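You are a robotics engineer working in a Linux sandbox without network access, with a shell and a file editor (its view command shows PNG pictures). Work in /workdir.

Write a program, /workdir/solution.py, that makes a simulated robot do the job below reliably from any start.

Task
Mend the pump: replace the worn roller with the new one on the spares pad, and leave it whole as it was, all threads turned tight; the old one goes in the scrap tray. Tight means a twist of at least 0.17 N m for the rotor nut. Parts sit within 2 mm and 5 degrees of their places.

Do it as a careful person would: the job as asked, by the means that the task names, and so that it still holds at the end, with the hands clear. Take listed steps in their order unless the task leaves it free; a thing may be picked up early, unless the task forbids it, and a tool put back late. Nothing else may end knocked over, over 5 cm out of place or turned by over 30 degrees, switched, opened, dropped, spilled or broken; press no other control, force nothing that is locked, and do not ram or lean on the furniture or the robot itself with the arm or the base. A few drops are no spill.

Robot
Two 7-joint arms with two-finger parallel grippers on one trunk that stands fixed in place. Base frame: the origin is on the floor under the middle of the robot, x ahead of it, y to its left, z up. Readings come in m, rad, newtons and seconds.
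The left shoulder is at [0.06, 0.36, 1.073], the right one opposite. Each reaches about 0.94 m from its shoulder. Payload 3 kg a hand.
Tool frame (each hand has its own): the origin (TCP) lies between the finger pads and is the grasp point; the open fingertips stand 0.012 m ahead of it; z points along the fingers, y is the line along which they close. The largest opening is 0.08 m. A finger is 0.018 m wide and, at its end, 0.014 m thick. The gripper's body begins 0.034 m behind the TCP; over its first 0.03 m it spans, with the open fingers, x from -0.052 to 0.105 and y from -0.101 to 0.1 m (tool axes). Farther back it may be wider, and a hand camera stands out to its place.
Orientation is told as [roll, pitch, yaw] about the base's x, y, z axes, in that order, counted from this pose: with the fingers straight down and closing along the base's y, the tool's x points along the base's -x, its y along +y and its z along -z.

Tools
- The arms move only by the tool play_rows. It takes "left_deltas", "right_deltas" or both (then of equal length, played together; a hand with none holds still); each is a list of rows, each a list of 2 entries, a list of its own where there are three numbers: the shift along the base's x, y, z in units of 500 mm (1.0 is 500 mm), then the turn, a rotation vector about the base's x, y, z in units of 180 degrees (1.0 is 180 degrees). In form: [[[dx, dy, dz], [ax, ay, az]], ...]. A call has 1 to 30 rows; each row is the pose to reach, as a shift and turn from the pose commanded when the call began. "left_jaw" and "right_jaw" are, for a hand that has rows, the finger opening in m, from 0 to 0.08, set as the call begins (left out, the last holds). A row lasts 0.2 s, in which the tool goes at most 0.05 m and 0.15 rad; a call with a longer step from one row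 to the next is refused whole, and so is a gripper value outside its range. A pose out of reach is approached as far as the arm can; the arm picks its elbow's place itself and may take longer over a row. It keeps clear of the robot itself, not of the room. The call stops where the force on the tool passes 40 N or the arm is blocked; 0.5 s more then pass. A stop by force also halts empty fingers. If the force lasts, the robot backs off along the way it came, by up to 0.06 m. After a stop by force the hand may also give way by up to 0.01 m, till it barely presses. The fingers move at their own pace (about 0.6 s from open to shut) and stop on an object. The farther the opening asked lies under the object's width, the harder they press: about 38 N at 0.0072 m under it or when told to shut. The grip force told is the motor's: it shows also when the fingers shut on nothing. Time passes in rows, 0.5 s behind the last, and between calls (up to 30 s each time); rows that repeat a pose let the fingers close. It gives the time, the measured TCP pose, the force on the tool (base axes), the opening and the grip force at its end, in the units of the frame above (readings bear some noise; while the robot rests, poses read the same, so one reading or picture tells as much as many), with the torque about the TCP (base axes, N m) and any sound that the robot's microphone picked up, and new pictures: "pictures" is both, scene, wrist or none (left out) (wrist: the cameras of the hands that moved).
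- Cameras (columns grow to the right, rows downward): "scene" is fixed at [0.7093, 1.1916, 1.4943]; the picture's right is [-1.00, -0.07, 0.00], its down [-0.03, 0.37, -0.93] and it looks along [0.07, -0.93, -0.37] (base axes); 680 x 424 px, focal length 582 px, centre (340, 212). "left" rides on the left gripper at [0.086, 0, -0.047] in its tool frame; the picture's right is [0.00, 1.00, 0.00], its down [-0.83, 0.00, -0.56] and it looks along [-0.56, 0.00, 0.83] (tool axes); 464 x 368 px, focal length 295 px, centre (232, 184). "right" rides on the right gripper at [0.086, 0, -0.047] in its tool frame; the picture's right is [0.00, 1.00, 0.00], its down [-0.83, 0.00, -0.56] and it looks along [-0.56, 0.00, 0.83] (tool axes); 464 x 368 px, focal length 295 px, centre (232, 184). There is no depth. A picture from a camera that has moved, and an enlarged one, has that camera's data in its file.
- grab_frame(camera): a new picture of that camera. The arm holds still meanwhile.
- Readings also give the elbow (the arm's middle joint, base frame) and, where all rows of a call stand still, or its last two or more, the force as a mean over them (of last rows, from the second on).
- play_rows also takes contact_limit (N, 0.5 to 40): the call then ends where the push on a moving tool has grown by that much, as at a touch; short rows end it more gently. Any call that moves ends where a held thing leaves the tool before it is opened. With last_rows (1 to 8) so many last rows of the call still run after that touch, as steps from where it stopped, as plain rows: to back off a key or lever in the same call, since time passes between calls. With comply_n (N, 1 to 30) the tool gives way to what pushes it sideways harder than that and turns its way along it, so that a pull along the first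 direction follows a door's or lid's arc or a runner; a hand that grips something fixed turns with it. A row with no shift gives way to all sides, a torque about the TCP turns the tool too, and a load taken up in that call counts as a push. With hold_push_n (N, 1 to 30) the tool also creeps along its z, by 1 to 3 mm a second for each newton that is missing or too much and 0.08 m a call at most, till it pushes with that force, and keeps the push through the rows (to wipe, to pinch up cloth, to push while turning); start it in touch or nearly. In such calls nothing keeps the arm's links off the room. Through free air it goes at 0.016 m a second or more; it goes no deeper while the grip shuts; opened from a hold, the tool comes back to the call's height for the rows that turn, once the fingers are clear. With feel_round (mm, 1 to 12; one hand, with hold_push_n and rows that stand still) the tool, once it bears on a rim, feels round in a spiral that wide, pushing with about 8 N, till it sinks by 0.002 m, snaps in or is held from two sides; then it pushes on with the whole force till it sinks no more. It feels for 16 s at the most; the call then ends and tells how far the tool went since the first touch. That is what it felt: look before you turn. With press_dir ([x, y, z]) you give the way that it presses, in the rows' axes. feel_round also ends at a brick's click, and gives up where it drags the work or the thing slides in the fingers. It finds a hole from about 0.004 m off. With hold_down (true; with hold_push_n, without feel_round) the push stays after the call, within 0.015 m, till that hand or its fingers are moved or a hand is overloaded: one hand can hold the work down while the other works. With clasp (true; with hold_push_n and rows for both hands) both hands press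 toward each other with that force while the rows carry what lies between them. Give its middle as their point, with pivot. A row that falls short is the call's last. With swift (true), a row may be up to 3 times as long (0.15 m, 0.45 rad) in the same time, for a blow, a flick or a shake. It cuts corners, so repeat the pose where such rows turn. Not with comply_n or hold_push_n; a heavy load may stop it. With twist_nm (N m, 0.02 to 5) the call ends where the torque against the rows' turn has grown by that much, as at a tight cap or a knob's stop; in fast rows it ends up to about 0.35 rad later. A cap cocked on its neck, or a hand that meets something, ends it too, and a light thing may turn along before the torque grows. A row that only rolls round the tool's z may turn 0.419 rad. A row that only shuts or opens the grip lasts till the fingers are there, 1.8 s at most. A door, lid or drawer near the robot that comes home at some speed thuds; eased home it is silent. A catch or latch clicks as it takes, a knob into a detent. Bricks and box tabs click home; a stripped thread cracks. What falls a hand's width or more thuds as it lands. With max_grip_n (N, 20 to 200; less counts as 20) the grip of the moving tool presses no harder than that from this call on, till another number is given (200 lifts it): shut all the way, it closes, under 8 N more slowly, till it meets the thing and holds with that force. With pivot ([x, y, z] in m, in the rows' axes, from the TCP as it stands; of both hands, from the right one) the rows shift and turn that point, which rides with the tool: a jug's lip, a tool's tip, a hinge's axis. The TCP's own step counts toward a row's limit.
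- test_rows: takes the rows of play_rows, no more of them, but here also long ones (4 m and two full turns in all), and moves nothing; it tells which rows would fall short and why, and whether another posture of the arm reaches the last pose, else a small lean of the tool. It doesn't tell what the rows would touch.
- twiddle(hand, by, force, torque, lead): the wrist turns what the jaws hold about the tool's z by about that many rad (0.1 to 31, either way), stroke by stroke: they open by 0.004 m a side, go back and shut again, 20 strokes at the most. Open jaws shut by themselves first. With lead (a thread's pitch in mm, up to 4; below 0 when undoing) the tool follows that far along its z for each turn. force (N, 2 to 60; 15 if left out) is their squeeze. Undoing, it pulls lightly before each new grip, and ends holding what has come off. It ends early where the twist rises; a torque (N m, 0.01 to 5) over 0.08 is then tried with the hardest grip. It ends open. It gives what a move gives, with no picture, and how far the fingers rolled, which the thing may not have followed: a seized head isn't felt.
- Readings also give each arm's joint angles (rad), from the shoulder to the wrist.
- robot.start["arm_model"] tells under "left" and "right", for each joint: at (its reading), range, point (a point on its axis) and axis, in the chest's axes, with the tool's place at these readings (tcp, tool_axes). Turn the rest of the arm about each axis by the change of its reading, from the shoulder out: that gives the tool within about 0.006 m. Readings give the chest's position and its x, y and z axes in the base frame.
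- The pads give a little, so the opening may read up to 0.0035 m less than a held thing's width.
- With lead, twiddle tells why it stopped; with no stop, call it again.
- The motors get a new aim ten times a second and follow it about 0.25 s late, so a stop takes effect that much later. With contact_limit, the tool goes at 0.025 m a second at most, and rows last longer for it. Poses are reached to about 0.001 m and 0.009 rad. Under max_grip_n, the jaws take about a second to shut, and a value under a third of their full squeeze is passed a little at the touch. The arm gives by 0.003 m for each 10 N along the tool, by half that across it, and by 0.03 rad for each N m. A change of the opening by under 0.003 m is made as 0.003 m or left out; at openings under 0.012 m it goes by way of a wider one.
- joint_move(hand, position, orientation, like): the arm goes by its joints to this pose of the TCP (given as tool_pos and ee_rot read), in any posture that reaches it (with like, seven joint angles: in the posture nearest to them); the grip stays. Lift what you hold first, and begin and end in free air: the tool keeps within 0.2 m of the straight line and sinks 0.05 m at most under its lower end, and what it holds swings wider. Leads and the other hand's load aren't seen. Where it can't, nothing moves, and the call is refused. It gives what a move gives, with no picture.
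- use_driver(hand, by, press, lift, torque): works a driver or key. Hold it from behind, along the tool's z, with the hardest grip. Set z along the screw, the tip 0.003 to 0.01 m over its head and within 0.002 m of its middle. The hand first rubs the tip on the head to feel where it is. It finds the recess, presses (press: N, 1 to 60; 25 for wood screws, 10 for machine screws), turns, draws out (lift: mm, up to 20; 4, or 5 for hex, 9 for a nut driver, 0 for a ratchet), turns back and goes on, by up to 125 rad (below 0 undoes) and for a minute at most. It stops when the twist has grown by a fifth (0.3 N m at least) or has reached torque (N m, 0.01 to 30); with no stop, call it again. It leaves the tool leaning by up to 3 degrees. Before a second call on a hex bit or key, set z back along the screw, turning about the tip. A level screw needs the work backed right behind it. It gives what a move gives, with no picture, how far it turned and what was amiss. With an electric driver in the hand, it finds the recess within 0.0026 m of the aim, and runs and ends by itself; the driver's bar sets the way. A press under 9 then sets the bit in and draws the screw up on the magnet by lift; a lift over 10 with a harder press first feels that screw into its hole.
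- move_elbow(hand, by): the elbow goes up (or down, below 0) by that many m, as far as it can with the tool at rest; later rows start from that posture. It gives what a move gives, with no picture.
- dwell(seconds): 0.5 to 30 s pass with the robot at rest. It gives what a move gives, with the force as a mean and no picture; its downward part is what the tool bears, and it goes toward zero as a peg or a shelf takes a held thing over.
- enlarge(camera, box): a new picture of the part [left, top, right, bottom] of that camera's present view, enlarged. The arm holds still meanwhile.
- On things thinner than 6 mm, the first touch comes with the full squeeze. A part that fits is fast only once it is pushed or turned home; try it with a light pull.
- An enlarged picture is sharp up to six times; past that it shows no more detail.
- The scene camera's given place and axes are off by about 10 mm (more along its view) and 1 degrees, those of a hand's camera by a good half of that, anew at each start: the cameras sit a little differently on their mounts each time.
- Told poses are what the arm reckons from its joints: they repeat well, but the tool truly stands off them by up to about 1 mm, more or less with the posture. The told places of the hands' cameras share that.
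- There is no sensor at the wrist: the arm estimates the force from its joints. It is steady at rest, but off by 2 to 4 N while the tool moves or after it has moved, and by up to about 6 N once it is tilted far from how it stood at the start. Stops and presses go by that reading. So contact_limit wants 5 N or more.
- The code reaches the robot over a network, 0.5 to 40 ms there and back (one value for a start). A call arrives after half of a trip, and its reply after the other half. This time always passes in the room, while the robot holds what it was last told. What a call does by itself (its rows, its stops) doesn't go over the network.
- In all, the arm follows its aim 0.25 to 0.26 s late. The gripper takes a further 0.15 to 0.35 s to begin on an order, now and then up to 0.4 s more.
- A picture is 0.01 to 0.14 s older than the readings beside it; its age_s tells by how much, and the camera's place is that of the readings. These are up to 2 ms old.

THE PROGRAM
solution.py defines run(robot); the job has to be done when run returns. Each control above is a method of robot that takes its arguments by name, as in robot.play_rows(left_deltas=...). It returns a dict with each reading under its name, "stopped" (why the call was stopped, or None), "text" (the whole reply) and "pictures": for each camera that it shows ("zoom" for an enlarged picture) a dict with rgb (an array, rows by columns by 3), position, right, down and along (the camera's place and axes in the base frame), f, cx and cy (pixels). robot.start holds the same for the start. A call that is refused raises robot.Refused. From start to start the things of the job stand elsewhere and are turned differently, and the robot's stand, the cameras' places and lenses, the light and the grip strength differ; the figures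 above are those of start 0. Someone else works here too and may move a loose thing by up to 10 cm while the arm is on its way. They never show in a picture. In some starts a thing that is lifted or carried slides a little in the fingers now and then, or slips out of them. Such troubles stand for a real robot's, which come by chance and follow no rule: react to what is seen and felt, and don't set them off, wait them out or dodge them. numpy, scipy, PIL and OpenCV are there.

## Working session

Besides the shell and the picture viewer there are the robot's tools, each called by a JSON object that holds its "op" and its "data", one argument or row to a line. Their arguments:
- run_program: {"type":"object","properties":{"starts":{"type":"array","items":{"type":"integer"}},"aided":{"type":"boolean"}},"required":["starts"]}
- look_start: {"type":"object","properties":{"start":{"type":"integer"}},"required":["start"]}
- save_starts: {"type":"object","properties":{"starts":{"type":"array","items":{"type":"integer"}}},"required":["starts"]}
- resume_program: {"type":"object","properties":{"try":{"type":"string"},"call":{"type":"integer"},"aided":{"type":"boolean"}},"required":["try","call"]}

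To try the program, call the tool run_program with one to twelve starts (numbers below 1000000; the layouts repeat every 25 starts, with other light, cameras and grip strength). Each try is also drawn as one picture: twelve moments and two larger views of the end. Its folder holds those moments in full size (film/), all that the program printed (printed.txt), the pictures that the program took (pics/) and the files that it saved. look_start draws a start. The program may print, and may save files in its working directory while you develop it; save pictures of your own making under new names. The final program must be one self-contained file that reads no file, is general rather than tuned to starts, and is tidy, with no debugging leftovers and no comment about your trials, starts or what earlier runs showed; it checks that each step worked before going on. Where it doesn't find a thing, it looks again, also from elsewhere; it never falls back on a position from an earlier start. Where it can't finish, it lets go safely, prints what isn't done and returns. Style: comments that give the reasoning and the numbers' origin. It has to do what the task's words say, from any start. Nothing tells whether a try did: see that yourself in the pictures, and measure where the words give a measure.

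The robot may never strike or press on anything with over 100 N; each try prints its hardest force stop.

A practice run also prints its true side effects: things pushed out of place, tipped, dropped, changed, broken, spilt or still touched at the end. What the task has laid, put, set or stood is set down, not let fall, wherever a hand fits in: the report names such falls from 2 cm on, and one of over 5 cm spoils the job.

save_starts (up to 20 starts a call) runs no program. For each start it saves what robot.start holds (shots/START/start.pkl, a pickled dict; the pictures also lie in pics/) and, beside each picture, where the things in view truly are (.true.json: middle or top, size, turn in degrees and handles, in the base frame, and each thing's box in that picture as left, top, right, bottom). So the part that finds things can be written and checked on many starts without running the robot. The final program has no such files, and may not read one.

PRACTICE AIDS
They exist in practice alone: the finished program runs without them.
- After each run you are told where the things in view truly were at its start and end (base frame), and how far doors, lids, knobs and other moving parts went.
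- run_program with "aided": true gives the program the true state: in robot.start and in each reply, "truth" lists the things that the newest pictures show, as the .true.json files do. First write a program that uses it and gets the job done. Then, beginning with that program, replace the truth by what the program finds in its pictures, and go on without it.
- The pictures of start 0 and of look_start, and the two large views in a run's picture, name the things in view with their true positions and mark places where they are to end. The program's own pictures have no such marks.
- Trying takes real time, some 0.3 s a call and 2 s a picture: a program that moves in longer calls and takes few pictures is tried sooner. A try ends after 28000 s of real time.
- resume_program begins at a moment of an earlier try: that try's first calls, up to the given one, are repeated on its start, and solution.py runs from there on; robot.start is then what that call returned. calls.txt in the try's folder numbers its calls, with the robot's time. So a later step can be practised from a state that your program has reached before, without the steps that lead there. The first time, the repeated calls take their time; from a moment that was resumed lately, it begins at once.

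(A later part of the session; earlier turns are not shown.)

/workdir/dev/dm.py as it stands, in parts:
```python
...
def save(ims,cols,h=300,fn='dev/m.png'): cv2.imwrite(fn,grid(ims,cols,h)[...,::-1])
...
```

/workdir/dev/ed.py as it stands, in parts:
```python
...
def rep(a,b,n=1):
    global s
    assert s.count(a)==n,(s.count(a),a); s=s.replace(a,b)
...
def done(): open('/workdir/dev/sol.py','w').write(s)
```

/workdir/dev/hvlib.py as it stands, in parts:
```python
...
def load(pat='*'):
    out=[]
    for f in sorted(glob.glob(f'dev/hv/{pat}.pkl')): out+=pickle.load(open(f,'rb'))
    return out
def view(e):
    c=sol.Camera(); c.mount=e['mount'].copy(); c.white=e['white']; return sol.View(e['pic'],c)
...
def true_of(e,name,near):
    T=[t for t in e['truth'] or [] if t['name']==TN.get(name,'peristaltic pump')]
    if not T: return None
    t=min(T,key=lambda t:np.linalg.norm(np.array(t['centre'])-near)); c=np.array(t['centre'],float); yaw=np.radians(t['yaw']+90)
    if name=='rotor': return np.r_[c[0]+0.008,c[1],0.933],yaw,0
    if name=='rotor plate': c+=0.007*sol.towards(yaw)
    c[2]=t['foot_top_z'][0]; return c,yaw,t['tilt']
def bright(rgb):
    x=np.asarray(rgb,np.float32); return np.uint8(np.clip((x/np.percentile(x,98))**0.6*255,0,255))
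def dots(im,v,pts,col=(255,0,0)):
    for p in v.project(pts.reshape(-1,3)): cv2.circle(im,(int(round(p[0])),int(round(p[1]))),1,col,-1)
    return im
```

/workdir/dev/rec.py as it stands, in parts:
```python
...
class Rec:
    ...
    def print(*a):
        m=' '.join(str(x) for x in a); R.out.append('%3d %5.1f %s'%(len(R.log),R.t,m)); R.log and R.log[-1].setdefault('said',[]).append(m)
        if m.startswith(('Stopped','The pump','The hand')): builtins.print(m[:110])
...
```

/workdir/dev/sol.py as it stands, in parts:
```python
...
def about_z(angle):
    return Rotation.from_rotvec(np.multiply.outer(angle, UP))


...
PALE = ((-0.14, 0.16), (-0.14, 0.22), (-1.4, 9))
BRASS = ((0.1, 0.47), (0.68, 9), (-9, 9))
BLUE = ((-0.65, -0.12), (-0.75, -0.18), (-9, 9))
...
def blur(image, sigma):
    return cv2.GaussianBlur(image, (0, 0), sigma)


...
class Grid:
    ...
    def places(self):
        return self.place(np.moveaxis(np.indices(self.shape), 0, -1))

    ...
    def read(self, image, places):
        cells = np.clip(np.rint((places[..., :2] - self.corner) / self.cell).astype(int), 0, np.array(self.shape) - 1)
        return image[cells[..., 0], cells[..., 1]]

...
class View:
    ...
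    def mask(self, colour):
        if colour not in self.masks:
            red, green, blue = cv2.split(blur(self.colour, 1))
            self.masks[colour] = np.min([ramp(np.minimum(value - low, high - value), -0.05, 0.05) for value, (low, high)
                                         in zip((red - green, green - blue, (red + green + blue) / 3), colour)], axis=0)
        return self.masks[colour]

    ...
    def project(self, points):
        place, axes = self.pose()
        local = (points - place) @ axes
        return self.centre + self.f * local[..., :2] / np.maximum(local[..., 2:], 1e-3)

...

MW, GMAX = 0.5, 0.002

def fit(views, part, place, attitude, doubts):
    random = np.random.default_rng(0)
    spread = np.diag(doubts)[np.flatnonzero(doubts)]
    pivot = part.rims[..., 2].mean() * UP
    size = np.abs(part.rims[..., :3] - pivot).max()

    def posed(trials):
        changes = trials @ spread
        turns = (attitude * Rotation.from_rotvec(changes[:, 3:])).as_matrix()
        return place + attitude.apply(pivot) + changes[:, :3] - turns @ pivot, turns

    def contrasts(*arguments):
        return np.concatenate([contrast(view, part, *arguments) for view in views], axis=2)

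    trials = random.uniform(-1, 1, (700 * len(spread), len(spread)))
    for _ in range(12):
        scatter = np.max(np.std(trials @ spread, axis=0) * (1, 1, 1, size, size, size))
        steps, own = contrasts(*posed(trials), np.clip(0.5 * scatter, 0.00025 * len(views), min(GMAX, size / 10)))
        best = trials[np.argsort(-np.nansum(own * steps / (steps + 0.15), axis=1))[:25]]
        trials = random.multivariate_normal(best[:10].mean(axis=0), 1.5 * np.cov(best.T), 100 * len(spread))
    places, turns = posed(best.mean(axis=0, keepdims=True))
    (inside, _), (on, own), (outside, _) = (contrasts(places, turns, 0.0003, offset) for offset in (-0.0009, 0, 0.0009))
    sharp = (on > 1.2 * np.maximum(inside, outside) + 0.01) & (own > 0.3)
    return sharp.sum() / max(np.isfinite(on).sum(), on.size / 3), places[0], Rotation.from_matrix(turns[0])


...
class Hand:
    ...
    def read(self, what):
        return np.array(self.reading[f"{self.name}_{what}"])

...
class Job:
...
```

```bash
cd /workdir; sed -n 820,1300p dev/sol.py; cat dev/rec.py; cat dev/ed.py
```

```text
            if tilt or part.keyed:
                doubts = (0.004, 0.004, 0.004, tilt / 2, tilt / 2, spin / 4)
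                match, place, attitude = fit(views, part, place, attitude, doubts)
            axis = attitude.apply(UP)
            middle = place + axis * part.height / 2
            foot = middle[2] - part.half_height(axis) - self.bench
            log.append(match)  #DEV
            match -= 0.06 * (tilt > 0) + 0.3 * (not -0.007 < foot < self.grid.read(support, middle) + 0.006)
            if match > best[0]:
                floor = self.grid.read(heights, middle)
                best = match, middle + UP * (floor - foot) * (not tilt and abs(floor - foot) < 0.004), attitude
        match, middle, attitude = best
        print(f"E {part.name}", np.round(log, 2), middle is not None and (np.round(middle, 4), np.round(attitude.apply(UP), 2)))  #DEV
        self.last_log = log  #DEV
        if middle is None:
            return False
        if part is self.new:
            if np.linalg.norm(self.rotor.middle + self.rotor.attitude.apply(PINS[1:]) - middle, axis=1).min() < 0.015:
                return False
        if part in (self.worn, self.new) and attitude.apply(UP) @ (2 * UP + self.hand.shoulder - middle) < 0:
            attitude = attitude * FLIP
        part.put(middle, attitude)
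        return True

    def candidates(self, part, views, earlier):
        grid = Grid(self.origin + (0.03, 0, 0), (0.5, 1.0), 0.0015)
        places = grid.places()
        allowed = self.grid.read(self.grid.room(self.table) < 0.04, places)
        feet = self.bench + np.array([0, 0.015, 0.03, 0.05, 0.063, 0.08, 0.095, 0.11])
        scores = [likeness(views, grid, part, foot) for foot in feet]
        if earlier and part is self.new:
            feet = np.r_[feet, self.bench, self.bench + 0.05]
            scores += [2 * novelty(earlier, grid, foot + part.radius) for foot in feet[-2:]]
        floor = self.bench + self.grid.read(self.grid.swell(self.heights(part), part.radius), places)
        scores = np.array([score * allowed * (foot < floor + 0.02) for score, foot in zip(scores, feet)])
        found = []
        while len(found) < 4 and scores.max() > 0.2:
            found.append(np.r_[grid.peak(scores.max(axis=0)), feet[scores.max(axis=(1, 2)).argmax()]])
            print(f"C {part.name} {np.round(found[-1], 3)} {scores.max():.2f}")  #DEV
            scores[:, distance(places, found[-1]) < 0.025] = 0
        return found

    def search(self, part):
        last = part.place
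        views = [self.look_from(self.at((self.rotor.place[0] - 0.07, last[1] + aside), 0.28)) for aside in (-0.07, 0, 0.07)]
        earlier, tried = {}, []
        for hand in (None, *sorted(self.hands, key=lambda hand: hand.side * (self.origin[1] - last[1]))):
            if hand:
                earlier.update(zip(self.look_round(hand), self.first_views[hand]))
            for place in self.candidates(part, views + list(earlier), earlier) + [self.seat_of(part)] * (part is self.new):
                if all(np.linalg.norm(place - other) > 0.012 for other in tried):
                    tried.append(place)
                    part.place, part.attitude = place, about_z(part.yaw)
                    self.choose_hand(place)
                    if self.examine(part):
                        return
        part.place = last
        raise Stuck(f"the {part.name} is not to be found")

    def measure_pump(self, true_up=True):
        hand = self.hand
        top = next((part for part in (self.guard, self.plate) if part in self.fitted), self.rotor)
        yaw, places = wrap(self.rotor.yaw, THIRD), []
        for turn in [np.pi] * (true_up and not hand.trued) + [0]:
            self.travel(self.view_point(top), about_z(yaw + turn), jaw=0.08)
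            if not self.measure(top, 0.012):
                if not self.examine(top):
                    self.search(top)
                self.place_pump(top.place, top.yaw)
                raise Mishap("the pump is not quite where it was")
            places.append(top.place)
        if len(places) == 2:
            error = (hand.whole_attitude * hand.attitude.inv()).apply(places[0] - places[1]) / 2
            print("true", np.round(error * 1000, 2))  #DEV
            hand.camera.mount[:3] += hand.whole_view.told_axes.inv().apply(error)
            hand.trued = True
        self.place_pump(np.mean(places, axis=0), top.yaw)
        self.pump_hand = hand

    # ------------------------------------------------------------ handling parts

    def gauge(self, part, doubt=0.012, force=10):
        hand, top = self.hand, part.place + UP * (part.height + FINGERTIP)
        self.travel(top + UP * doubt, hand.aim, jaw=0.012)
        if hand.feel_to(top - UP * doubt):
            hand.press(force)
        level = hand.tcp[2] - FINGERTIP
        print(f"G {part.name} {level:.4f} {hand.reading.get('heard')}")  #DEV
        hand.move(top + UP * doubt)
        return level

    def close_on(self, part, opening=0.0):
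        hand = self.hand
        hand.set_jaws(opening)
        if not (part.width - 0.004 < hand.read("finger_gap") < part.width + 0.003 and hand.read("finger_force") > 5):
            print("gap", hand.read("finger_gap"), hand.read("finger_force"))  #DEV
            self.release(part)
            raise Mishap(f"the fingers missed the {part.name}")

    def release(self, part):
        self.hand.holding = None
        self.hand.set_jaws(part.width + 0.012)

    def pick(self, part):
        if part not in self.fitted:
            if self.hand.spare_reach(part.place + UP * part.grip_height) < -0.02:
                self.choose_hand(part.place)
            if not self.examine(part):
                self.search(part)
        hand = self.hand
        if part is self.nut and distance(part.place, self.rotor.place) < 0.004:
            return self.unscrew()
        if part in self.fitted:
            point, attitude = part.place + UP * part.grip_height, about_z(wrap(self.rotor.yaw, np.pi))
        else:
            point, attitude = self.plan_grip(part)
        back, offset = attitude.apply(UP), point - part.place
        self.travel(point + back * STAND_OFF, attitude, jaw=part.width + 0.012)
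        if not self.measure(part, 0.005):
            raise Mishap(f"the {part.name} is no longer where it was")
        point = part.place + offset
        hand.settle(point + back * (FINGERTIP + 0.011))
        if hand.feel_to(point, force=10) and np.linalg.norm(hand.tcp - point) > 0.003:
            raise Mishap(f"the fingers met something at the {part.name}")
        self.close_on(part)
        self.take(part, point)

    def take(self, part, point):
        hand = self.hand
        hand.holding = part
        self.grip = Grip(hand.aim.inv().apply(part.middle - point), hand.aim.inv() * part.attitude)
        if part is self.stray:
            self.stray = None
        if part in self.fitted:
            self.fitted.remove(part)
            hand.move(self.at(hand.tcp, part.entry + 0.004 + part.grip_height))
        self.rise()

    def set_down(self, part, spot, attitude):
        hand, resting = self.hand, attitude * self.grip.attitude
        middle = spot + UP * part.half_height(resting.apply(UP))
        point = middle - attitude.apply(self.grip.middle)
        self.travel(point + UP * 0.018, attitude)
        hand.feel_to(point - UP * 0.008)
        if hand.tcp[2] > point[2] + 0.013:
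            raise Mishap(f"the {part.name} did not come to rest where it should")
        if resting.apply(UP)[2] > 0.9:
            middle, resting = spot + UP * part.height / 2, about_z(lean_and_yaw(resting)[1])
        part.put(middle, resting)
        part.spot = None
        self.release(part)
        self.rise()

    def park(self, part):
        self.set_down(part, *self.plan_parking(part, self.grip))

    def twist_in_hand(self, part):
        hand, attitude = self.hand, self.hand.attitude * self.grip.attitude
        place = hand.tcp - UP * part.grip_height
        match, _, fitted = fit([hand.look_at(place, 0.05)], part, place, attitude, (0.004, 0.004, 0.007, 0, 0, 0.2))
        print(f"H {np.degrees(lean_and_yaw(attitude.inv() * fitted)[1]):.1f} {np.round((_ - place) * 1000, 1)} q{match:.2f}")  #DEV
        return wrap(lean_and_yaw(fitted if match >= part.match else attitude)[1] - hand.yaw)

    def lower_onto_pump(self, part, attitude):
        hand, seated = self.hand, self.seat_of(part) + UP * (part.height / 2 - self.grip.middle[2])
        above = seated + UP * (part.entry + self.bench - self.seat_of(part)[2] + 0.01)
        self.travel(above, attitude)
        if part.keyed:
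            attitude = about_z(hand.yaw + wrap(self.rotor.yaw - self.twist_in_hand(part) - hand.yaw, THIRD))
        hand.settle(above, attitude)
        for _ in range(3):
            if not hand.feel_to(seated - UP * 0.006):
                raise Mishap(f"the {part.name} met nothing at its seat")
            touched = hand.tcp[2]
            if part is not self.nut or touched > seated[2] + 0.003:
                hand.press(12)
            print(f"L {part.name} {(touched - seated[2]) * 1000:.1f} {(hand.tcp[2] - seated[2]) * 1000:.1f}")  #DEV
            if hand.tcp[2] < seated[2] + 0.002 or hand.tcp[2] > touched - 0.001:
                break
        if hand.tcp[2] > seated[2] + 0.01:
            raise Mishap(f"the {part.name} stopped {(hand.tcp[2] - seated[2]) * 1000:.0f} mm short of its seat")

    def let_go_on_pump(self, part):
        self.release(part)
        self.fitted.append(part)
        self.place_pump(self.rotor.place, self.rotor.yaw)

    def check_seated(self, part):
        hand = self.hand
        proud = self.gauge(part, force=30 if part is self.guard else 10) - self.bench - part.seat - part.height
        if part is self.guard:
            fault = abs(proud) > (0.0018 if "snap" in hand.heard else 0.0005)
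        else:
            fault = abs(proud) > 0.0018
        if part is self.new and not fault:
            self.measure_pump()
            fault = not self.measure(part, 0.004) or distance(part.place, self.seat_of(part)) > 0.003
        if fault:
            self.fitted.remove(part)
            self.stray, part.place = part, part.place + UP * proud
            raise Mishap(f"the {part.name} is not home on its seat")

    # ------------------------------------------------------------ the nut's thread

    def comes_free(self):
        start = self.hand.tcp[2]
        self.hand.shift(0.003, 2)
        free = self.hand.tcp[2] - start > 0.0015
        print(f"pull {(self.hand.tcp[2] - start) * 1000:.1f} {self.hand.read('wrist_force')[2]}")  #DEV
        self.hand.shift(-0.003, 2)
        return free

    def grip_nut(self, roll, opening=0.0):
        hand, nut = self.hand, self.nut
        nut.place, nut.attitude = self.seat_of(nut), about_z(0)
        point = nut.place + UP * nut.grip_height
        if np.linalg.norm(hand.tcp - point) > 0.008:
            self.travel(point + UP * (FINGERTIP + 0.008), about_z(0), jaw=nut.width + 0.012)
            hand.move(point, contact_limit=10)
        hand.roll(roll - hand.wrist_roll, 0)
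        hand.settle(point)
        self.close_on(nut, opening)
        return point

    def unscrew(self):
        low, high = self.hand.roll_range + (0.2, -0.2)
        for _ in range(2 * THREAD_TURNS + 3):
            point = self.grip_nut(low)
            turns = min((high - low) / (2 * np.pi), self.engaged)
            self.hand.roll(high - low, turns * PITCH)
            self.engaged -= turns
            if self.engaged <= 0 and self.comes_free():
                return self.take(self.nut, point)
            self.release(self.nut)
        raise Stuck("the rotor nut does not come off")

    def start_thread(self):
        hand, nut = self.hand, self.nut
        low, high = hand.roll_range + (0.2, -0.2)
        self.engaged = 0
        self.travel(self.at(self.rotor.place, 0.16), about_z(0))
        self.lower_onto_pump(nut, about_z(hand.yaw + high - hand.wrist_roll))
        hand.shift(-0.001)
        turns = (high - low) / (2 * np.pi)
        hand.roll(low - high, -turns * PITCH)
        if self.comes_free():
            raise Mishap("the rotor nut did not take the thread")
        self.engaged = turns
        self.let_go_on_pump(nut)

    def tighten(self):
        hand, nut = self.hand, self.nut
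        low, high = hand.roll_range + (0.2, -0.2)
        while self.engaged < THREAD_TURNS - 0.6:
            turns = min((high - low) / (2 * np.pi), THREAD_TURNS - 0.5 - self.engaged)
            self.grip_nut(high, nut.width - 0.004)
            hand.roll(-2 * np.pi * turns, -turns * PITCH)
            self.release(nut)
            self.engaged += turns
        resisted = False
        for _ in range(24):
            self.grip_nut((low + high) / 2 + 0.7)
            before = hand.wrist_roll
            stopped = hand.roll(-1.45, 0, step=0.05, twist_nm=0.25)
            turned = before - hand.wrist_roll
            print(f"T {turned:.2f} {stopped[:60]} f{hand.read('finger_force')} {hand.read('torque')[2]}")  #DEV
            self.release(nut)
            self.engaged = min(self.engaged + turned / (2 * np.pi), THREAD_TURNS)
            if resisted and stopped and turned < 0.25:
                return
            resisted = bool(stopped)
        raise Mishap("the rotor nut does not come tight")

    # ------------------------------------------------------------ the steps

    def take_off(self, part):
        if part in self.fitted:
            self.choose_hand(self.rotor.place, self.pump_hands())
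            self.measure_pump()
            self.pick(part)
            self.park(part)

    def spot_worn_roller(self):
        view, grid = self.look_from(self.at(self.rotor.place - (0.03, 0, 0), 0.2)), Grid(self.rotor.place, (0.16, 0.16), 0.001)
        wear = grid.read(likeness([view], grid, self.worn, self.worn.place[2]), self.rotor.place + self.rotor.attitude.apply(PINS))
        print("W", np.round(wear, 2))  #DEV
        self.place_pump(self.rotor.place, self.rotor.yaw + THIRD * wear.argmax())

    def scrap_worn(self):
        worn = self.worn
        self.find_tray()
        if worn in self.fitted:
            self.choose_hand(self.tray_middle(), self.pump_hands())
            self.measure_pump()
            self.spot_worn_roller()
        self.pick(worn)
        self.set_down(worn, *self.plan_rest(worn, self.grip, self.tray_middle()[None], np.zeros(1)))
        self.find_tray()
        if not (self.examine(worn) and self.grid.read(self.grid.room(~self.tray), worn.middle) > 0.008):
            raise Mishap("the worn roller is not in the scrap tray")

    def put_on(self, part):
        if part not in self.fitted:
            self.choose_hand(part.place, self.pump_hands())
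            self.measure_pump()
            self.pick(part)
            if not (self.grip.straight and self.hand is self.pump_hand):
                raise Mishap(f"the {part.name} has to be set down and taken squarely")
            self.hand.heard = ""
            if part is self.nut:
                self.start_thread()
            else:
                yaw = wrap(self.rotor.yaw, np.pi)
                if not part.tumbles:
                    period, yaw = THIRD if part.keyed else np.pi, self.rotor.yaw - lean_and_yaw(self.grip.attitude)[1]
                    yaw = wrap(yaw) if abs(wrap(yaw)) < 1.3 else wrap(yaw, period)
                self.lower_onto_pump(part, about_z(yaw))
                self.let_go_on_pump(part)
        if part is self.nut:
            self.tighten()
        self.check_seated(part)

    def recover(self, mishap):
        hand = self.hand
        if isinstance(mishap, Slipped):
            self.stray = part = hand.holding
            self.release(part)
            part.place = self.at(hand.tcp, min(self.grid.read(self.heights(part), hand.tcp), part.seat))
            part.attitude = about_z(part.yaw)
        self.rise()
        if self.stray and not hand.holding:
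            self.pick(self.stray)
        if self.hand.holding:
            self.park(self.hand.holding)

    def attempt(self, step, *arguments):
        mishap = None
        for _ in range(8):
            try:
                if mishap:
                    self.recover(mishap)
                return step(*arguments)
            except Mishap as error:
                print(f"Trying again: {error}.")
                mishap = error
        raise Stuck(str(mishap))

    def stand_clear(self):
        hand = self.hand or self.hands[0]
        try:
            if hand.holding:
                hand.go(self.at(hand.tcp, 0), None, 0.005, contact_limit=7)
                self.release(hand.holding)
            self.hand = hand
            self.withdraw()
        except (Mishap, self.robot.Refused) as reason:
            hand.holding = None
            print(f"The hand could not be drawn back: {reason}.")

    def steps(self):
        return [("find the pump and the things round it", self.survey),
                ("take the guard off", self.take_off, self.guard),
                ("undo the rotor nut", self.take_off, self.nut),
                ("take the rotor plate off", self.take_off, self.plate),
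                ("put the worn roller in the scrap tray", self.scrap_worn),
                ("fit the new roller", self.put_on, self.new),
                ("refit the rotor plate", self.put_on, self.plate),
                ("refit and tighten the rotor nut", self.put_on, self.nut),
                ("refit the guard", self.put_on, self.guard)]


def run(robot):
    job = Job(robot)
    robot.job = job  #DEV
    steps = job.steps()
    try:
        while steps:
            robot.tag = steps[0][0]  #DEV
            job.attempt(*steps[0][1:])
            steps.pop(0)
        print("The pump is mended.")
    except (Stuck, robot.Refused) as reason:
        print(f"Stopped: {reason}. Not done: {'; '.join(step[0] for step in steps)}.")
    job.stand_clear()


import pickle, builtins, traceback
SAB=None
class Rec:
    def __init__(s,robot):
        s.r=robot; s.start=robot.start; s.Refused=robot.Refused; s.log=[]; s.tag=''; s.out=[]; s.t=0; s.done=set(); s.z0=None; s.up=False
        s.rng=np.random.default_rng(int(np.asarray(robot.start['pictures']['left']['rgb']).sum())+(SAB or {}).get('seed',0))
    def sabotage(s,k):
        h=s.job.hand; p=h and h.holding
        if not p: s.z0=None; s.up=False; return
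        if s.z0 is None: s.z0=h.tcp[2]
        key=h.name+'_deltas'; rows=k.get(key)
        if rows is None or s.tag in s.done or not any(n in p.name for n in SAB['parts']) or 'hold_push_n' in k or k.get('contact_limit',99)<12: return
        for i,(sh,_) in enumerate(rows):
            s.up=s.up or h.tcp[2]+sh[2]*0.5>s.z0+0.03
            if s.up and s.rng.random()<SAB['p']:
                s.done.add(s.tag); kk=dict(k); kk[key]=rows[:i+1]; s.r.play_rows(**kk)
                R=lambda r:Rotation.from_rotvec(np.array(r)*np.pi)
                rest=[[list(np.subtract(a,rows[i][0])),list((R(b)*R(rows[i][1]).inv()).as_rotvec()/np.pi)] for a,b in rows[i+1:i+4]] or [[[0,0,0],[0,0,0]]]*3
                r=dict(s.r.play_rows(**{key:rest,h.name+'_jaw':p.width+0.012})); r['stopped']='left the tool'
                print('DROP',p.name,np.round(np.array(r[h.name+'_tool_pos'])-s.job.at(s.job.rotor.place,p.grip_height),3)); return r
    def __getattr__(s,n):
        f=getattr(s.r,n)
        def call(**k):
            r=(SAB and n=='play_rows' and s.sabotage(k)) or f(**k)
            h=s.job.hand
            s.log.append(dict(call=n,tag=s.tag,args=k,rep=r,mount=h and h.camera.mount.copy(),white=h and h.camera.white)); s.t=r.get('t',s.t); return r
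        return call
TN={'new roller':'roller','guard':'pump guard'}
_rec=Job.recognise
def _recognise(s,part,views):
    R=s.robot; g=(part.place.copy(),part.attitude); floor=s.grid.read(s.heights(part),part.middle); ok=_rec(s,part,views)
    T=[t for t in R.log[-1]['rep'].get('truth') or [] if t['name']==TN.get(part.name,part.name) and 'centre' in t]
    if part is s.new: T=[t for t in T if min(distance(t['centre'],p) for p in s.rotor.place+s.rotor.attitude.apply(PINS[1:]))>0.004]
    R.log[-1]['exam']=dict(name=part.name,guess=g,floor=floor,bench=s.bench,truth=T,ok=ok)
    if T: print('   true',T[0]['centre'],'tilt',T[0]['tilt'],'yaw',T[0]['yaw'],'ok' if ok else 'REJECTED')
    return ok
Job.recognise=_recognise
_run=run
def run(robot):
    global print
    R=Rec(robot)
    def print(*a):
        m=' '.join(str(x) for x in a); R.out.append('%3d %5.1f %s'%(len(R.log),R.t,m)); R.log and R.log[-1].setdefault('said',[]).append(m)
        if m.startswith(('Stopped','The pump','The hand')): builtins.print(m[:110])
    try: _run(R)
    except Exception: R.out.append(traceback.format_exc()); builtins.print(traceback.format_exc()[-300:])
    finally:
        pickle.dump(dict(start=R.start,log=R.log),open('data.pkl','wb')); open('log.txt','w').write('\n'.join(R.out)+'\n')
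s=open('/workdir/dev/sol.py').read()
def rep(a,b,n=1):
    global s
    assert s.count(a)==n,(s.count(a),a); s=s.replace(a,b)
def between(a,b,new):
    global s
    assert s.count(a)==1,(s.count(a),a); i=s.index(a); j=s.index(b,i); s=s[:i]+new+s[j:]
def done(): open('/workdir/dev/sol.py','w').write(s)
```

```bash
cd /workdir; cat dev/t_ex.py; cat dev/t_q.py; cat dev/hvlib.py; cat dev/lg.sh; cat dev/t_sv2.py; ls dev/hv | head -50; ls runs | tail -20; nproc; free -g
```

```text
"""re-run recognise offline on recorded examines, from guesses near the truth and from the recorded guesses"""
import sys,pickle,glob,time,numpy as np,cv2; sys.path.insert(0,'dev')
import sol,dm
from hvlib import bright,dots
def exams(pats):
    for p in pats:
        for r in sorted(glob.glob('runs/'+p)):
            L=pickle.load(open(r+'/data.pkl','rb')); st=L['start']; L=L['log']
            for i,l in enumerate(L):
                if 'exam' in l:
                    V=[]
                    for z in [x for x in L[i-5:i+1] if x['call']=='enlarge'][-2:]:
                        c=sol.Camera(); c.mount=z['mount']; c.white=z['white']; v=sol.View(z['rep']['pictures']['zoom'],c); v.rgb=z['rep']['pictures']['zoom']['rgb']; V.append(v)
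                    yield r[5:8]+'_'+r[-3:],i+1,l['exam'],V,st
def job(st,e):
    class R: start=st
    J=sol.Job(R); J.hand=J.hands[0]; J.bench=e['bench']; J.grid=sol.Grid((0,0),(0.01,0.01),0.005); return J
if __name__=='__main__':
    sol.print=lambda *a:None; ims=[]; seen=set()
    for a in sys.argv[2:]: k,v=a.split('='); setattr(sol,k,float(v))
    for r,i,e,V,st in exams(sys.argv[1].split(',')):
        J=job(st,e); p=[x for x in J.parts+[J.rotor] if x.name==e['name']][0]; p.place,p.attitude=e['guess']
        T=min(e['truth'],key=lambda t:np.linalg.norm(t['centre']-p.middle)) if e['truth'] else None
        d=np.abs(T['centre']-p.middle).max() if T else 9
        key=(r,p.name,T and tuple(np.round(T['centre'],2)),round(d,2))
        if key in seen or p is J.rotor: continue
        seen.add(key)
        fl=0.12 if T and T['foot_top_z'][0]>0.88 else 0
        J.heights=lambda _:np.full((2,2),fl if fl else min(e['floor'],0.004),np.float32)
        t0=time.time(); ok=J.recognise(p,V)
        print(r,i,p.name[-6:],'off %.0f'%(d*1000) if T else 'none',T and 'tilt %d'%T['tilt'],np.round(J.last_log,2).tolist()[:4],round(max(J.last_log),2),ok and T and (np.round((p.middle-T['centre'])*1000).tolist(),round(np.degrees(np.arccos(min(1,p.axis[2]))))),'%.0fs'%(time.time()-t0))
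import sys,time; sys.path.insert(0,'dev')
from hvlib import *
import edges as E
from collections import defaultdict
rng=np.random.default_rng(1)
out=defaultdict(list)
ents=[e for e in load() if 'name' in e]
t0=time.time()
for e in ents:
    n=e['name']; g=e['guess']; T=true_of(e,n,g[:3])
    if T is None: continue
    c,yaw,tilt=T
    v=view(e); keyed=n in('rotor plate','rotor')
    present=np.linalg.norm(c[:2]-g[:2])<e['doubt']+0.002 and abs(c[2]-g[2])<0.006
    d=e['doubt']
    sp=[(d,0,0,0,0,0),(0,d,0,0,0,0)]+([(0,0,0,0,0,1.05 if e['loose'] else 0.15)] if keyed else [])
    p,a,q=E.fit_rims([v],E.RIM[n],g[:3],sol.about_z(g[5]),np.array(sp))
    err=(p-c)*1000
    out[n].append((present,q,*err,tilt,e['run'],e['call']))
print(time.time()-t0,len(ents))
for n,L in out.items():
    P=[l for l in L if l[0]]; N=[l for l in L if not l[0]]
    q=np.array([l[1] for l in P]); er=np.array([l[2:4] for l in P])
    print(n,len(P),'q',np.round(np.percentile(q,[0,5,25,50,100]),2),'err mean',er.mean(0).round(2),'sd',er.std(0).round(2),'max',np.abs(er).max(0).round(2),'null',np.round([l[1] for l in N],2))
    for l in sorted(P,key=lambda l:l[1])[:3]: print('   ',np.round(l[1:6],2),l[6:])
import sys,pickle,glob,numpy as np,cv2
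sys.path.insert(0,'dev'); import sol,dm
def load(pat='*'):
    out=[]
    for f in sorted(glob.glob(f'dev/hv/{pat}.pkl')): out+=pickle.load(open(f,'rb'))
    return out
def view(e):
    c=sol.Camera(); c.mount=e['mount'].copy(); c.white=e['white']; return sol.View(e['pic'],c)
TN={'new roller':'roller','worn roller':'worn roller','rotor plate':'rotor plate','rotor nut':'rotor nut','guard':'pump guard'}
def true_of(e,name,near):
    T=[t for t in e['truth'] or [] if t['name']==TN.get(name,'peristaltic pump')]
    if not T: return None
    t=min(T,key=lambda t:np.linalg.norm(np.array(t['centre'])-near)); c=np.array(t['centre'],float); yaw=np.radians(t['yaw']+90)
    if name=='rotor': return np.r_[c[0]+0.008,c[1],0.933],yaw,0
    if name=='rotor plate': c+=0.007*sol.towards(yaw)
    c[2]=t['foot_top_z'][0]; return c,yaw,t['tilt']
def bright(rgb):
    x=np.asarray(rgb,np.float32); return np.uint8(np.clip((x/np.percentile(x,98))**0.6*255,0,255))
def dots(im,v,pts,col=(255,0,0)):
    for p in v.project(pts.reshape(-1,3)): cv2.circle(im,(int(round(p[0])),int(round(p[1]))),1,col,-1)
    return im
#!/bin/bash
# compact log: drops, examines, mishaps
for r in "$@"; do echo "== $r"; grep -E "DROP| E |true \[0|Trying|Stopped| C |gap|Error|mended" runs/$r/log.txt | sed -E 's/ +/ /g; s/(q \[[^]]{30})[^]]*/\1/' | cut -c1-125; done
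import sys,pickle,glob,numpy as np,cv2; sys.path.insert(0,'dev')
import sol,dm
from itertools import combinations
def load(f):
    d=pickle.load(open(f,'rb')); C={}
    for n,(m,w) in d['cams'].items(): C[n]=sol.Camera(); C[n].mount=m; C[n].white=w
    d['views']=[sol.View(p,C[c]) for c,p in d['pics']]
    d['new']=[t for t in d['truth'] if t['name']=='roller' and t['centre'][2]<0.9][0]['centre']
    return d
if __name__=='__main__':
  ims=[]
  for f in sorted(glob.glob('dev/hv/sv_*.pk')):
    d=load(f); g=sol.Grid(d['new'],(0.2,0.2),0.0012); V=d['views']
    ag=np.zeros(g.shape,np.float32)
    for a,b in combinations([sol.grain(v,g,0.87) for v in V],2):
        en=np.sqrt((sol.blur(a*a,4)+0.05)*(sol.blur(b*b,4)+0.05))
        for sh in ((0,0),(0,1),(1,0),(0,-1),(-1,0)): ag=np.maximum(ag,sol.blur(a*np.roll(b,sh,(0,1)),4)/en)
    n=sum(v.covers(g,0.87,0.002)*1.0 for v in V)
    col=sum(v.from_above(v.colour,g,0.884) for v in V)/np.maximum(n,1)[...,None]
    ims+=[np.hstack([np.dstack([np.clip(ag*255,0,255)]*3),np.clip(np.exp(col)*110,0,255)])[::-1]]
    print(f[-6:-3],np.round(np.array(d['new'])-d['pump'],3),int(g.read(n,np.array(d['new']))))
  dm.save(ims,4,167)
014_start100.pkl
014_start101.pkl
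014_start123.pkl
016_start125.pkl
016_start127.pkl
016_start129.pkl
016_start133.pkl
016_start135.pkl
016_start136.pkl
016_start138.pkl
016_start139.pkl
016_start141.pkl
016_start144.pkl
016_start147.pkl
016_start149.pkl
sv_100.pk
sv_101.pk
sv_123.pk
sv_125.pk
sv_127.pk
sv_129.pk
sv_133.pk
sv_135.pk
sv_136.pk
sv_138.pk
sv_139.pk
sv_141.pk
sv_144.pk
sv_147.pk
sv_149.pk
016_start127
016_start129
016_start133
016_start135
016_start136
016_start138
016_start139
016_start141
016_start144
016_start147
016_start149
017_start141
018_start141
019_start141
020_start133
020_start135
021_start125
021_start129
021_start135
021_start141
2
               total        used        free      shared  buff/cache   available
Mem:               3           0           3           0           0           3
Swap:              0           0           0
```

```bash
cd /workdir; cat > dev/t_q.py <<'E'
import sys,time; sys.path.insert(0,'dev')
from hvlib import *
from collections import defaultdict
for a in sys.argv[1:]: k,v=a.split('='); setattr(sol,k,float(v))
out=defaultdict(list)
ents=[e for e in load() if 'name' in e]
class R: start=pickle.load(open('runs/021_start141/data.pkl','rb'))['start']
J=sol.Job(R); P={p.name:p for p in J.parts+[J.rotor]}
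t0=time.time()
for e in ents:
    n=e['name']; g=e['guess']; T=true_of(e,n,g[:3])
    if T is None: continue
    c,yaw,tilt=T
    v=view(e); part=P[n]
    present=np.linalg.norm(c[:2]-g[:2])<e['doubt']+0.002 and abs(c[2]-g[2])<0.006
    d=e['doubt']
    q,p,a=sol.fit([v],part,g[:3],sol.about_z(g[5]),(d,d,0,0,0,(1.05 if e['loose'] else 0.15)*part.keyed))
    err=(p-c)*1000
    out[n].append((present,q,*err,tilt,e['run'],e['call']))
print(time.time()-t0,len(ents))
for n,L in out.items():
    P=[l for l in L if l[0]]; N=[l for l in L if not l[0]]
    q=np.array([l[1] for l in P]); er=np.array([l[2:4] for l in P])
    print(n,len(P),'q',np.round(np.percentile(q,[0,5,25,50,100]),2),'err mean',er.mean(0).round(2),'sd',er.std(0).round(2),'max',np.abs(er).max(0).round(2),'null',np.round([l[1] for l in N],2))
    for l in sorted(P,key=lambda l:l[1])[:3]: print('   ',np.round(l[1:6],2),l[6:])
E
python3 dev/t_q.py
```

```text
94.48301196098328 363
guard 72 q [0.12 0.32 0.55 0.78 1.  ] err mean [ 0.09 -0.05] sd [0.86 0.82] max [2.38 2.85] null [0.04 0.04 0.17]
    [ 0.12 -0.49  0.96  0.1   0.  ] ('014_start101', 37)
    [0.18 1.07 2.85 1.   0.  ] ('016_start125', 37)
    [ 0.3   0.85 -0.4   0.    0.  ] ('016_start125', 30)
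rotor plate 95 q [0.27 0.33 0.43 0.53 0.81] err mean [-0.1  -0.03] sd [0.76 0.75] max [2.37 2.85] null [0.18 0.13 0.31 0.2  0.33 0.06 0.05 0.02]
    [ 0.27 -0.6   0.57 -0.2   0.  ] ('016_start139', 321)
    [ 0.29 -0.72  0.09 -0.2   0.  ] ('016_start139', 83)
    [0.31 0.23 0.45 0.5  0.  ] ('016_start141', 58)
rotor nut 38 q [0.24 0.3  0.73 0.78 1.  ] err mean [ 0.02 -0.21] sd [0.88 0.64] max [2.68 1.51] null [0.08 0.   0.8  0.15 0.   0.12]
    [ 0.24  0.93 -0.54  1.    0.  ] ('016_start125', 262)
    [ 2.7e-01 -1.2e-01 -3.3e-01  1.0e-01  1.8e+02] ('016_start136', 145)
    [ 3.10e-01 -2.48e+00 -4.70e-01  1.00e-01  1.80e+02] ('016_start136', 127)
rotor 62 q [0.42 0.54 0.67 0.75 0.92] err mean [ 0.02 -0.04] sd [0.73 0.64] max [3.19 2.11] null []
    [ 0.42  1.14  0.87 -0.3   0.  ] ('016_start149', 153)
    [ 0.48  0.3  -0.25  1.    0.  ] ('016_start125', 218)
    [ 0.52 -1.01  0.94  0.2   0.  ] ('016_start138', 273)
worn roller 12 q [0.45 0.47 0.64 0.67 0.88] err mean [-0.25 -0.15] sd [0.66 0.54] max [1.64 1.44] null []
    [ 0.45  0.64 -0.55  0.5   0.  ] ('016_start141', 157)
    [ 0.48 -0.25  0.73  0.1   0.  ] ('016_start144', 159)
    [ 0.62 -0.02 -0.31 -0.2   0.  ] ('016_start129', 148)
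new roller 46 q [0.28 0.35 0.72 0.81 0.97] err mean [-0.23  0.3 ] sd [0.7  0.67] max [1.72 1.9 ] null [0.25]
    [ 0.28  0.97  0.29  1.9  14.  ] ('016_start135', 176)
    [ 0.34 -1.2   0.4   1.9  14.  ] ('016_start135', 200)
    [ 0.34 -1.33  0.36  1.9  14.  ] ('016_start135', 208)
```

```bash
cd /workdir; cat > dev/t_q2.py <<'E'
import sys,time; sys.path.insert(0,'dev')
from hvlib import *
class R: start=pickle.load(open('runs/021_start141/data.pkl','rb'))['start']
J=sol.Job(R); P={p.name:p for p in J.parts+[J.rotor]}
want=[('014_start101', 37),('016_start125', 37),('016_start125', 30),('016_start139', 321),('016_start141', 58),('016_start125', 262)]
ims=[]
for e in load():
    if 'name' in e and (e['run'],e['call']) in want:
        v=view(e); part=P[e['name']]; g=e['guess']; d=e['doubt']
        q,p,a=sol.fit([v],part,g[:3],sol.about_z(g[5]),(d,d,0,0,0,0.15*part.keyed))
        im=bright(e['pic']['rgb']); dots(im,v,p+a.apply(part.rims[...,:3].reshape(-1,3)))
        m=np.dstack([np.uint8(v.mask(part.colour)*255)]*3)
        c=v.project(p+sol.UP*part.height).astype(int); pix=sol.blur(v.colour,3)[c[1],c[0]+ (0 if part is J.guard else 15)]
        print(e['run'],e['call'],part.name,q,'rg gb grey',np.round([pix[0]-pix[1],pix[1]-pix[2],pix.mean()],2))
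        ims+=[im,m]
dm.save(ims,4,300)
E
python3 dev/t_q2.py
```

```text
014_start101 37 guard 0.125 rg gb grey [-0.03 -0.06  0.26]
016_start125 30 guard 0.30434782608695654 rg gb grey [ 0.08  0.01 -1.15]
016_start125 37 guard 0.18181818181818182 rg gb grey [-0.01 -0.08  0.45]
016_start125 262 rotor nut 0.24 rg gb grey [ 0.22 -0.12 -1.57]
016_start139 321 rotor plate 0.26506024096385544 rg gb grey [ 0.24  0.9  -1.1 ]
016_start141 58 rotor plate 0.3132530120481928 rg gb grey [ 0.22  0.93 -0.95]
```

View /workdir/dev/m.png

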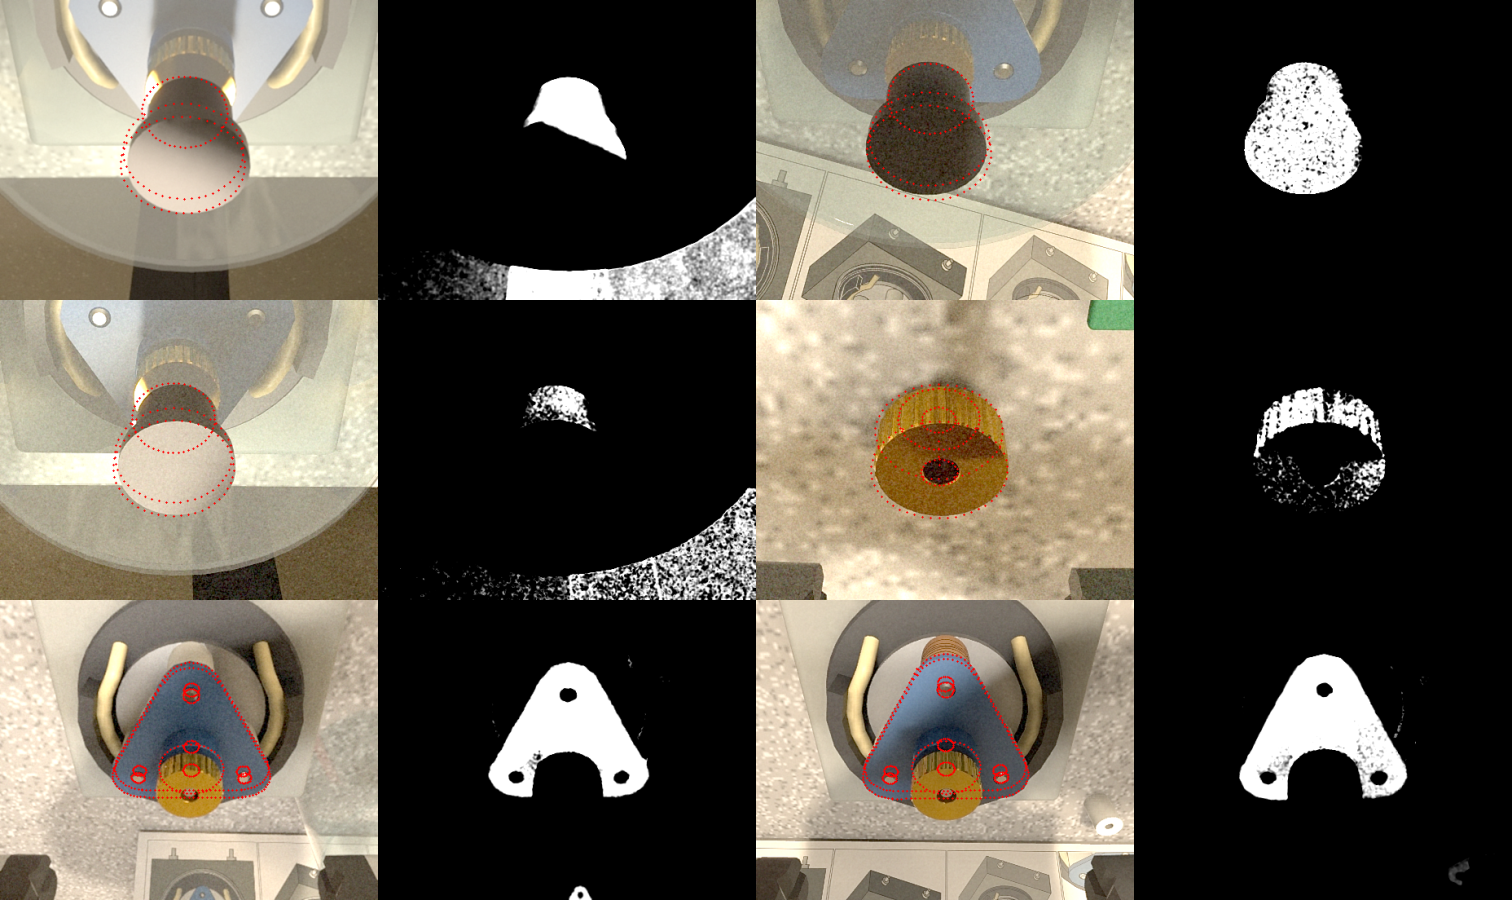

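```bash
cd /workdir; python3 - <<'E'
exec(open('/workdir/dev/ed.py').read())
rep("BRASS = ((0.1, 0.47), (0.68, 9), (-9, 9))","BRASS = ((0.1, 0.7), (0.7, 9), (-9, 9))")
rep("red, green, blue = cv2.split(blur(self.colour, 1))","red, green, blue = cv2.split(blur(self.colour, np.sqrt(self.f / 300)))")
rep("-np.nansum(own * steps / (steps + 0.15), axis=1)","-np.nansum((own + FL) * steps / (steps + 0.15), axis=1)")
rep("""    sharp = (on > 1.2 * np.maximum(inside, outside) + 0.01) & (own > 0.3)
    return sharp.sum() / max(np.isfinite(on).sum(), on.size / 3), places[0], Rotation.from_matrix(turns[0])
""","""    sharp = on > 1.2 * np.maximum(inside, outside) + 0.01
    match = min(sharp.sum(), KO * (sharp & (own > 0.3)).sum()) / max(np.isfinite(on).sum(), on.size / 3)
    return match, places[0], Rotation.from_matrix(turns[0])
""")
rep("MW, GMAX = 0.5, 0.002","MW, GMAX, FL, KO = 0.5, 0.002, 0.5, 3")
done()
E
sed -i 's/^    for l in sorted(P,key=lambda l:l\[1\])\[:3\].*/    print("    ",[(round(l[1],2),l[5],l[6][-3:],l[7]) for l in sorted(P,key=lambda l:l[1])[:4]])/' dev/t_q.py
(OMP_NUM_THREADS=1 python3 dev/t_q.py > /tmp/a.txt &  OMP_NUM_THREADS=1 python3 dev/t_q.py MW=0 > /tmp/b.txt; wait); cat /tmp/a.txt /tmp/b.txt
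```

```text
102.04569458961487 363
guard 72 q [0.41 0.57 0.86 0.91 1.  ] err mean [ 0.08 -0.12] sd [0.85 0.73] max [2.4  2.09] null [0.   0.   0.25]
     [(np.float64(0.41), 0, '125', 37), (np.float64(0.43), 0, '125', 30), (np.float64(0.52), 0, '138', 37), (np.float64(0.55), 0, '125', 43)]
rotor plate 95 q [0.37 0.41 0.48 0.57 0.86] err mean [-0.13 -0.03] sd [0.77 0.74] max [2.35 2.84] null [0.31 0.18 0.39 0.3  0.4  0.09 0.   0.  ]
     [(np.float64(0.37), 0, '135', 56), (np.float64(0.37), 0, '141', 58), (np.float64(0.39), 0, '141', 126), (np.float64(0.4), 0, '129', 58)]
rotor nut 38 q [0.   0.59 0.92 0.96 1.  ] err mean [-0.01 -0.21] sd [0.83 0.66] max [2.61 1.51] null [0.   0.12 1.   0.23 0.   0.  ]
     [(np.float64(0.0), 0, '125', 262), (np.float64(0.44), 180, '136', 149), (np.float64(0.62), 180, '136', 145), (np.float64(0.65), 180, '136', 127)]
rotor 62 q [0.4  0.54 0.67 0.75 0.92] err mean [ 0.01 -0.03] sd [0.73 0.65] max [3.18 2.26] null []
     [(np.float64(0.4), 0, '149', 153), (np.float64(0.52), 0, '138', 273), (np.float64(0.54), 0, '125', 218), (np.float64(0.54), 0, '144', 153)]
worn roller 12 q [0.61 0.67 0.74 0.75 0.88] err mean [-0.23 -0.14] sd [0.66 0.54] max [1.67 1.44] null []
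     [(np.float64(0.61), 0, '144', 159), (np.float64(0.72), 0, '129', 148), (np.float64(0.72), 0, '138', 159), (np.float64(0.74), 0, '127', 147)]
new roller 46 q [0.28 0.38 0.73 0.81 0.97] err mean [-0.21  0.3 ] sd [0.71 0.67] max [1.74 1.93] null [0.19]
     [(np.float64(0.28), 14, '135', 176), (np.float64(0.34), 14, '135', 200), (np.float64(0.38), 14, '135', 184), (np.float64(0.38), 14, '135', 208)]
100.29468655586243 363
guard 72 q [0.55 0.64 0.87 0.91 1.  ] err mean [ 0.09 -0.13] sd [0.85 0.74] max [2.4  2.22] null [0.   0.   0.17]
     [(np.float64(0.55), 0, '125', 37), (np.float64(0.59), 0, '125', 40), (np.float64(0.59), 0, '125', 43), (np.float64(0.62), 0, '138', 43)]
rotor plate 95 q [0.36 0.4  0.48 0.57 0.8 ] err mean [-0.14 -0.03] sd [0.78 0.75] max [2.37 2.95] null [0.34 0.23 0.4  0.29 0.43 0.09 0.   0.  ]
     [(np.float64(0.36), 0, '141', 58), (np.float64(0.36), 0, '144', 58), (np.float64(0.37), 0, '129', 58), (np.float64(0.39), 0, '141', 126)]
rotor nut 38 q [0.12 0.65 0.92 0.96 1.  ] err mean [-0.01 -0.21] sd [0.78 0.64] max [2.02 1.51] null [0.   0.12 1.   0.23 0.   0.  ]
     [(np.float64(0.12), 0, '125', 262), (np.float64(0.62), 180, '136', 145), (np.float64(0.65), 180, '136', 127), (np.float64(0.68), 180, '136', 149)]
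rotor 62 q [0.4  0.56 0.67 0.75 0.92] err mean [ 0.01 -0.03] sd [0.73 0.65] max [3.18 2.27] null []
     [(np.float64(0.4), 0, '149', 153), (np.float64(0.54), 0, '138', 273), (np.float64(0.54), 0, '144', 153), (np.float64(0.56), 0, '125', 218)]
worn roller 12 q [0.61 0.65 0.74 0.77 0.88] err mean [-0.23 -0.14] sd [0.67 0.55] max [1.67 1.44] null []
     [(np.float64(0.61), 0, '144', 159), (np.float64(0.69), 0, '138', 159), (np.float64(0.72), 0, '129', 148), (np.float64(0.74), 0, '127', 147)]
new roller 46 q [0.34 0.38 0.72 0.81 0.97] err mean [-0.24  0.3 ] sd [0.79 0.67] max [3.12 1.9 ] null [0.53]
     [(np.float64(0.34), 14, '135', 208), (np.float64(0.38), 14, '135', 176), (np.float64(0.38), 14, '135', 184), (np.float64(0.41), 14, '135', 192)]
```

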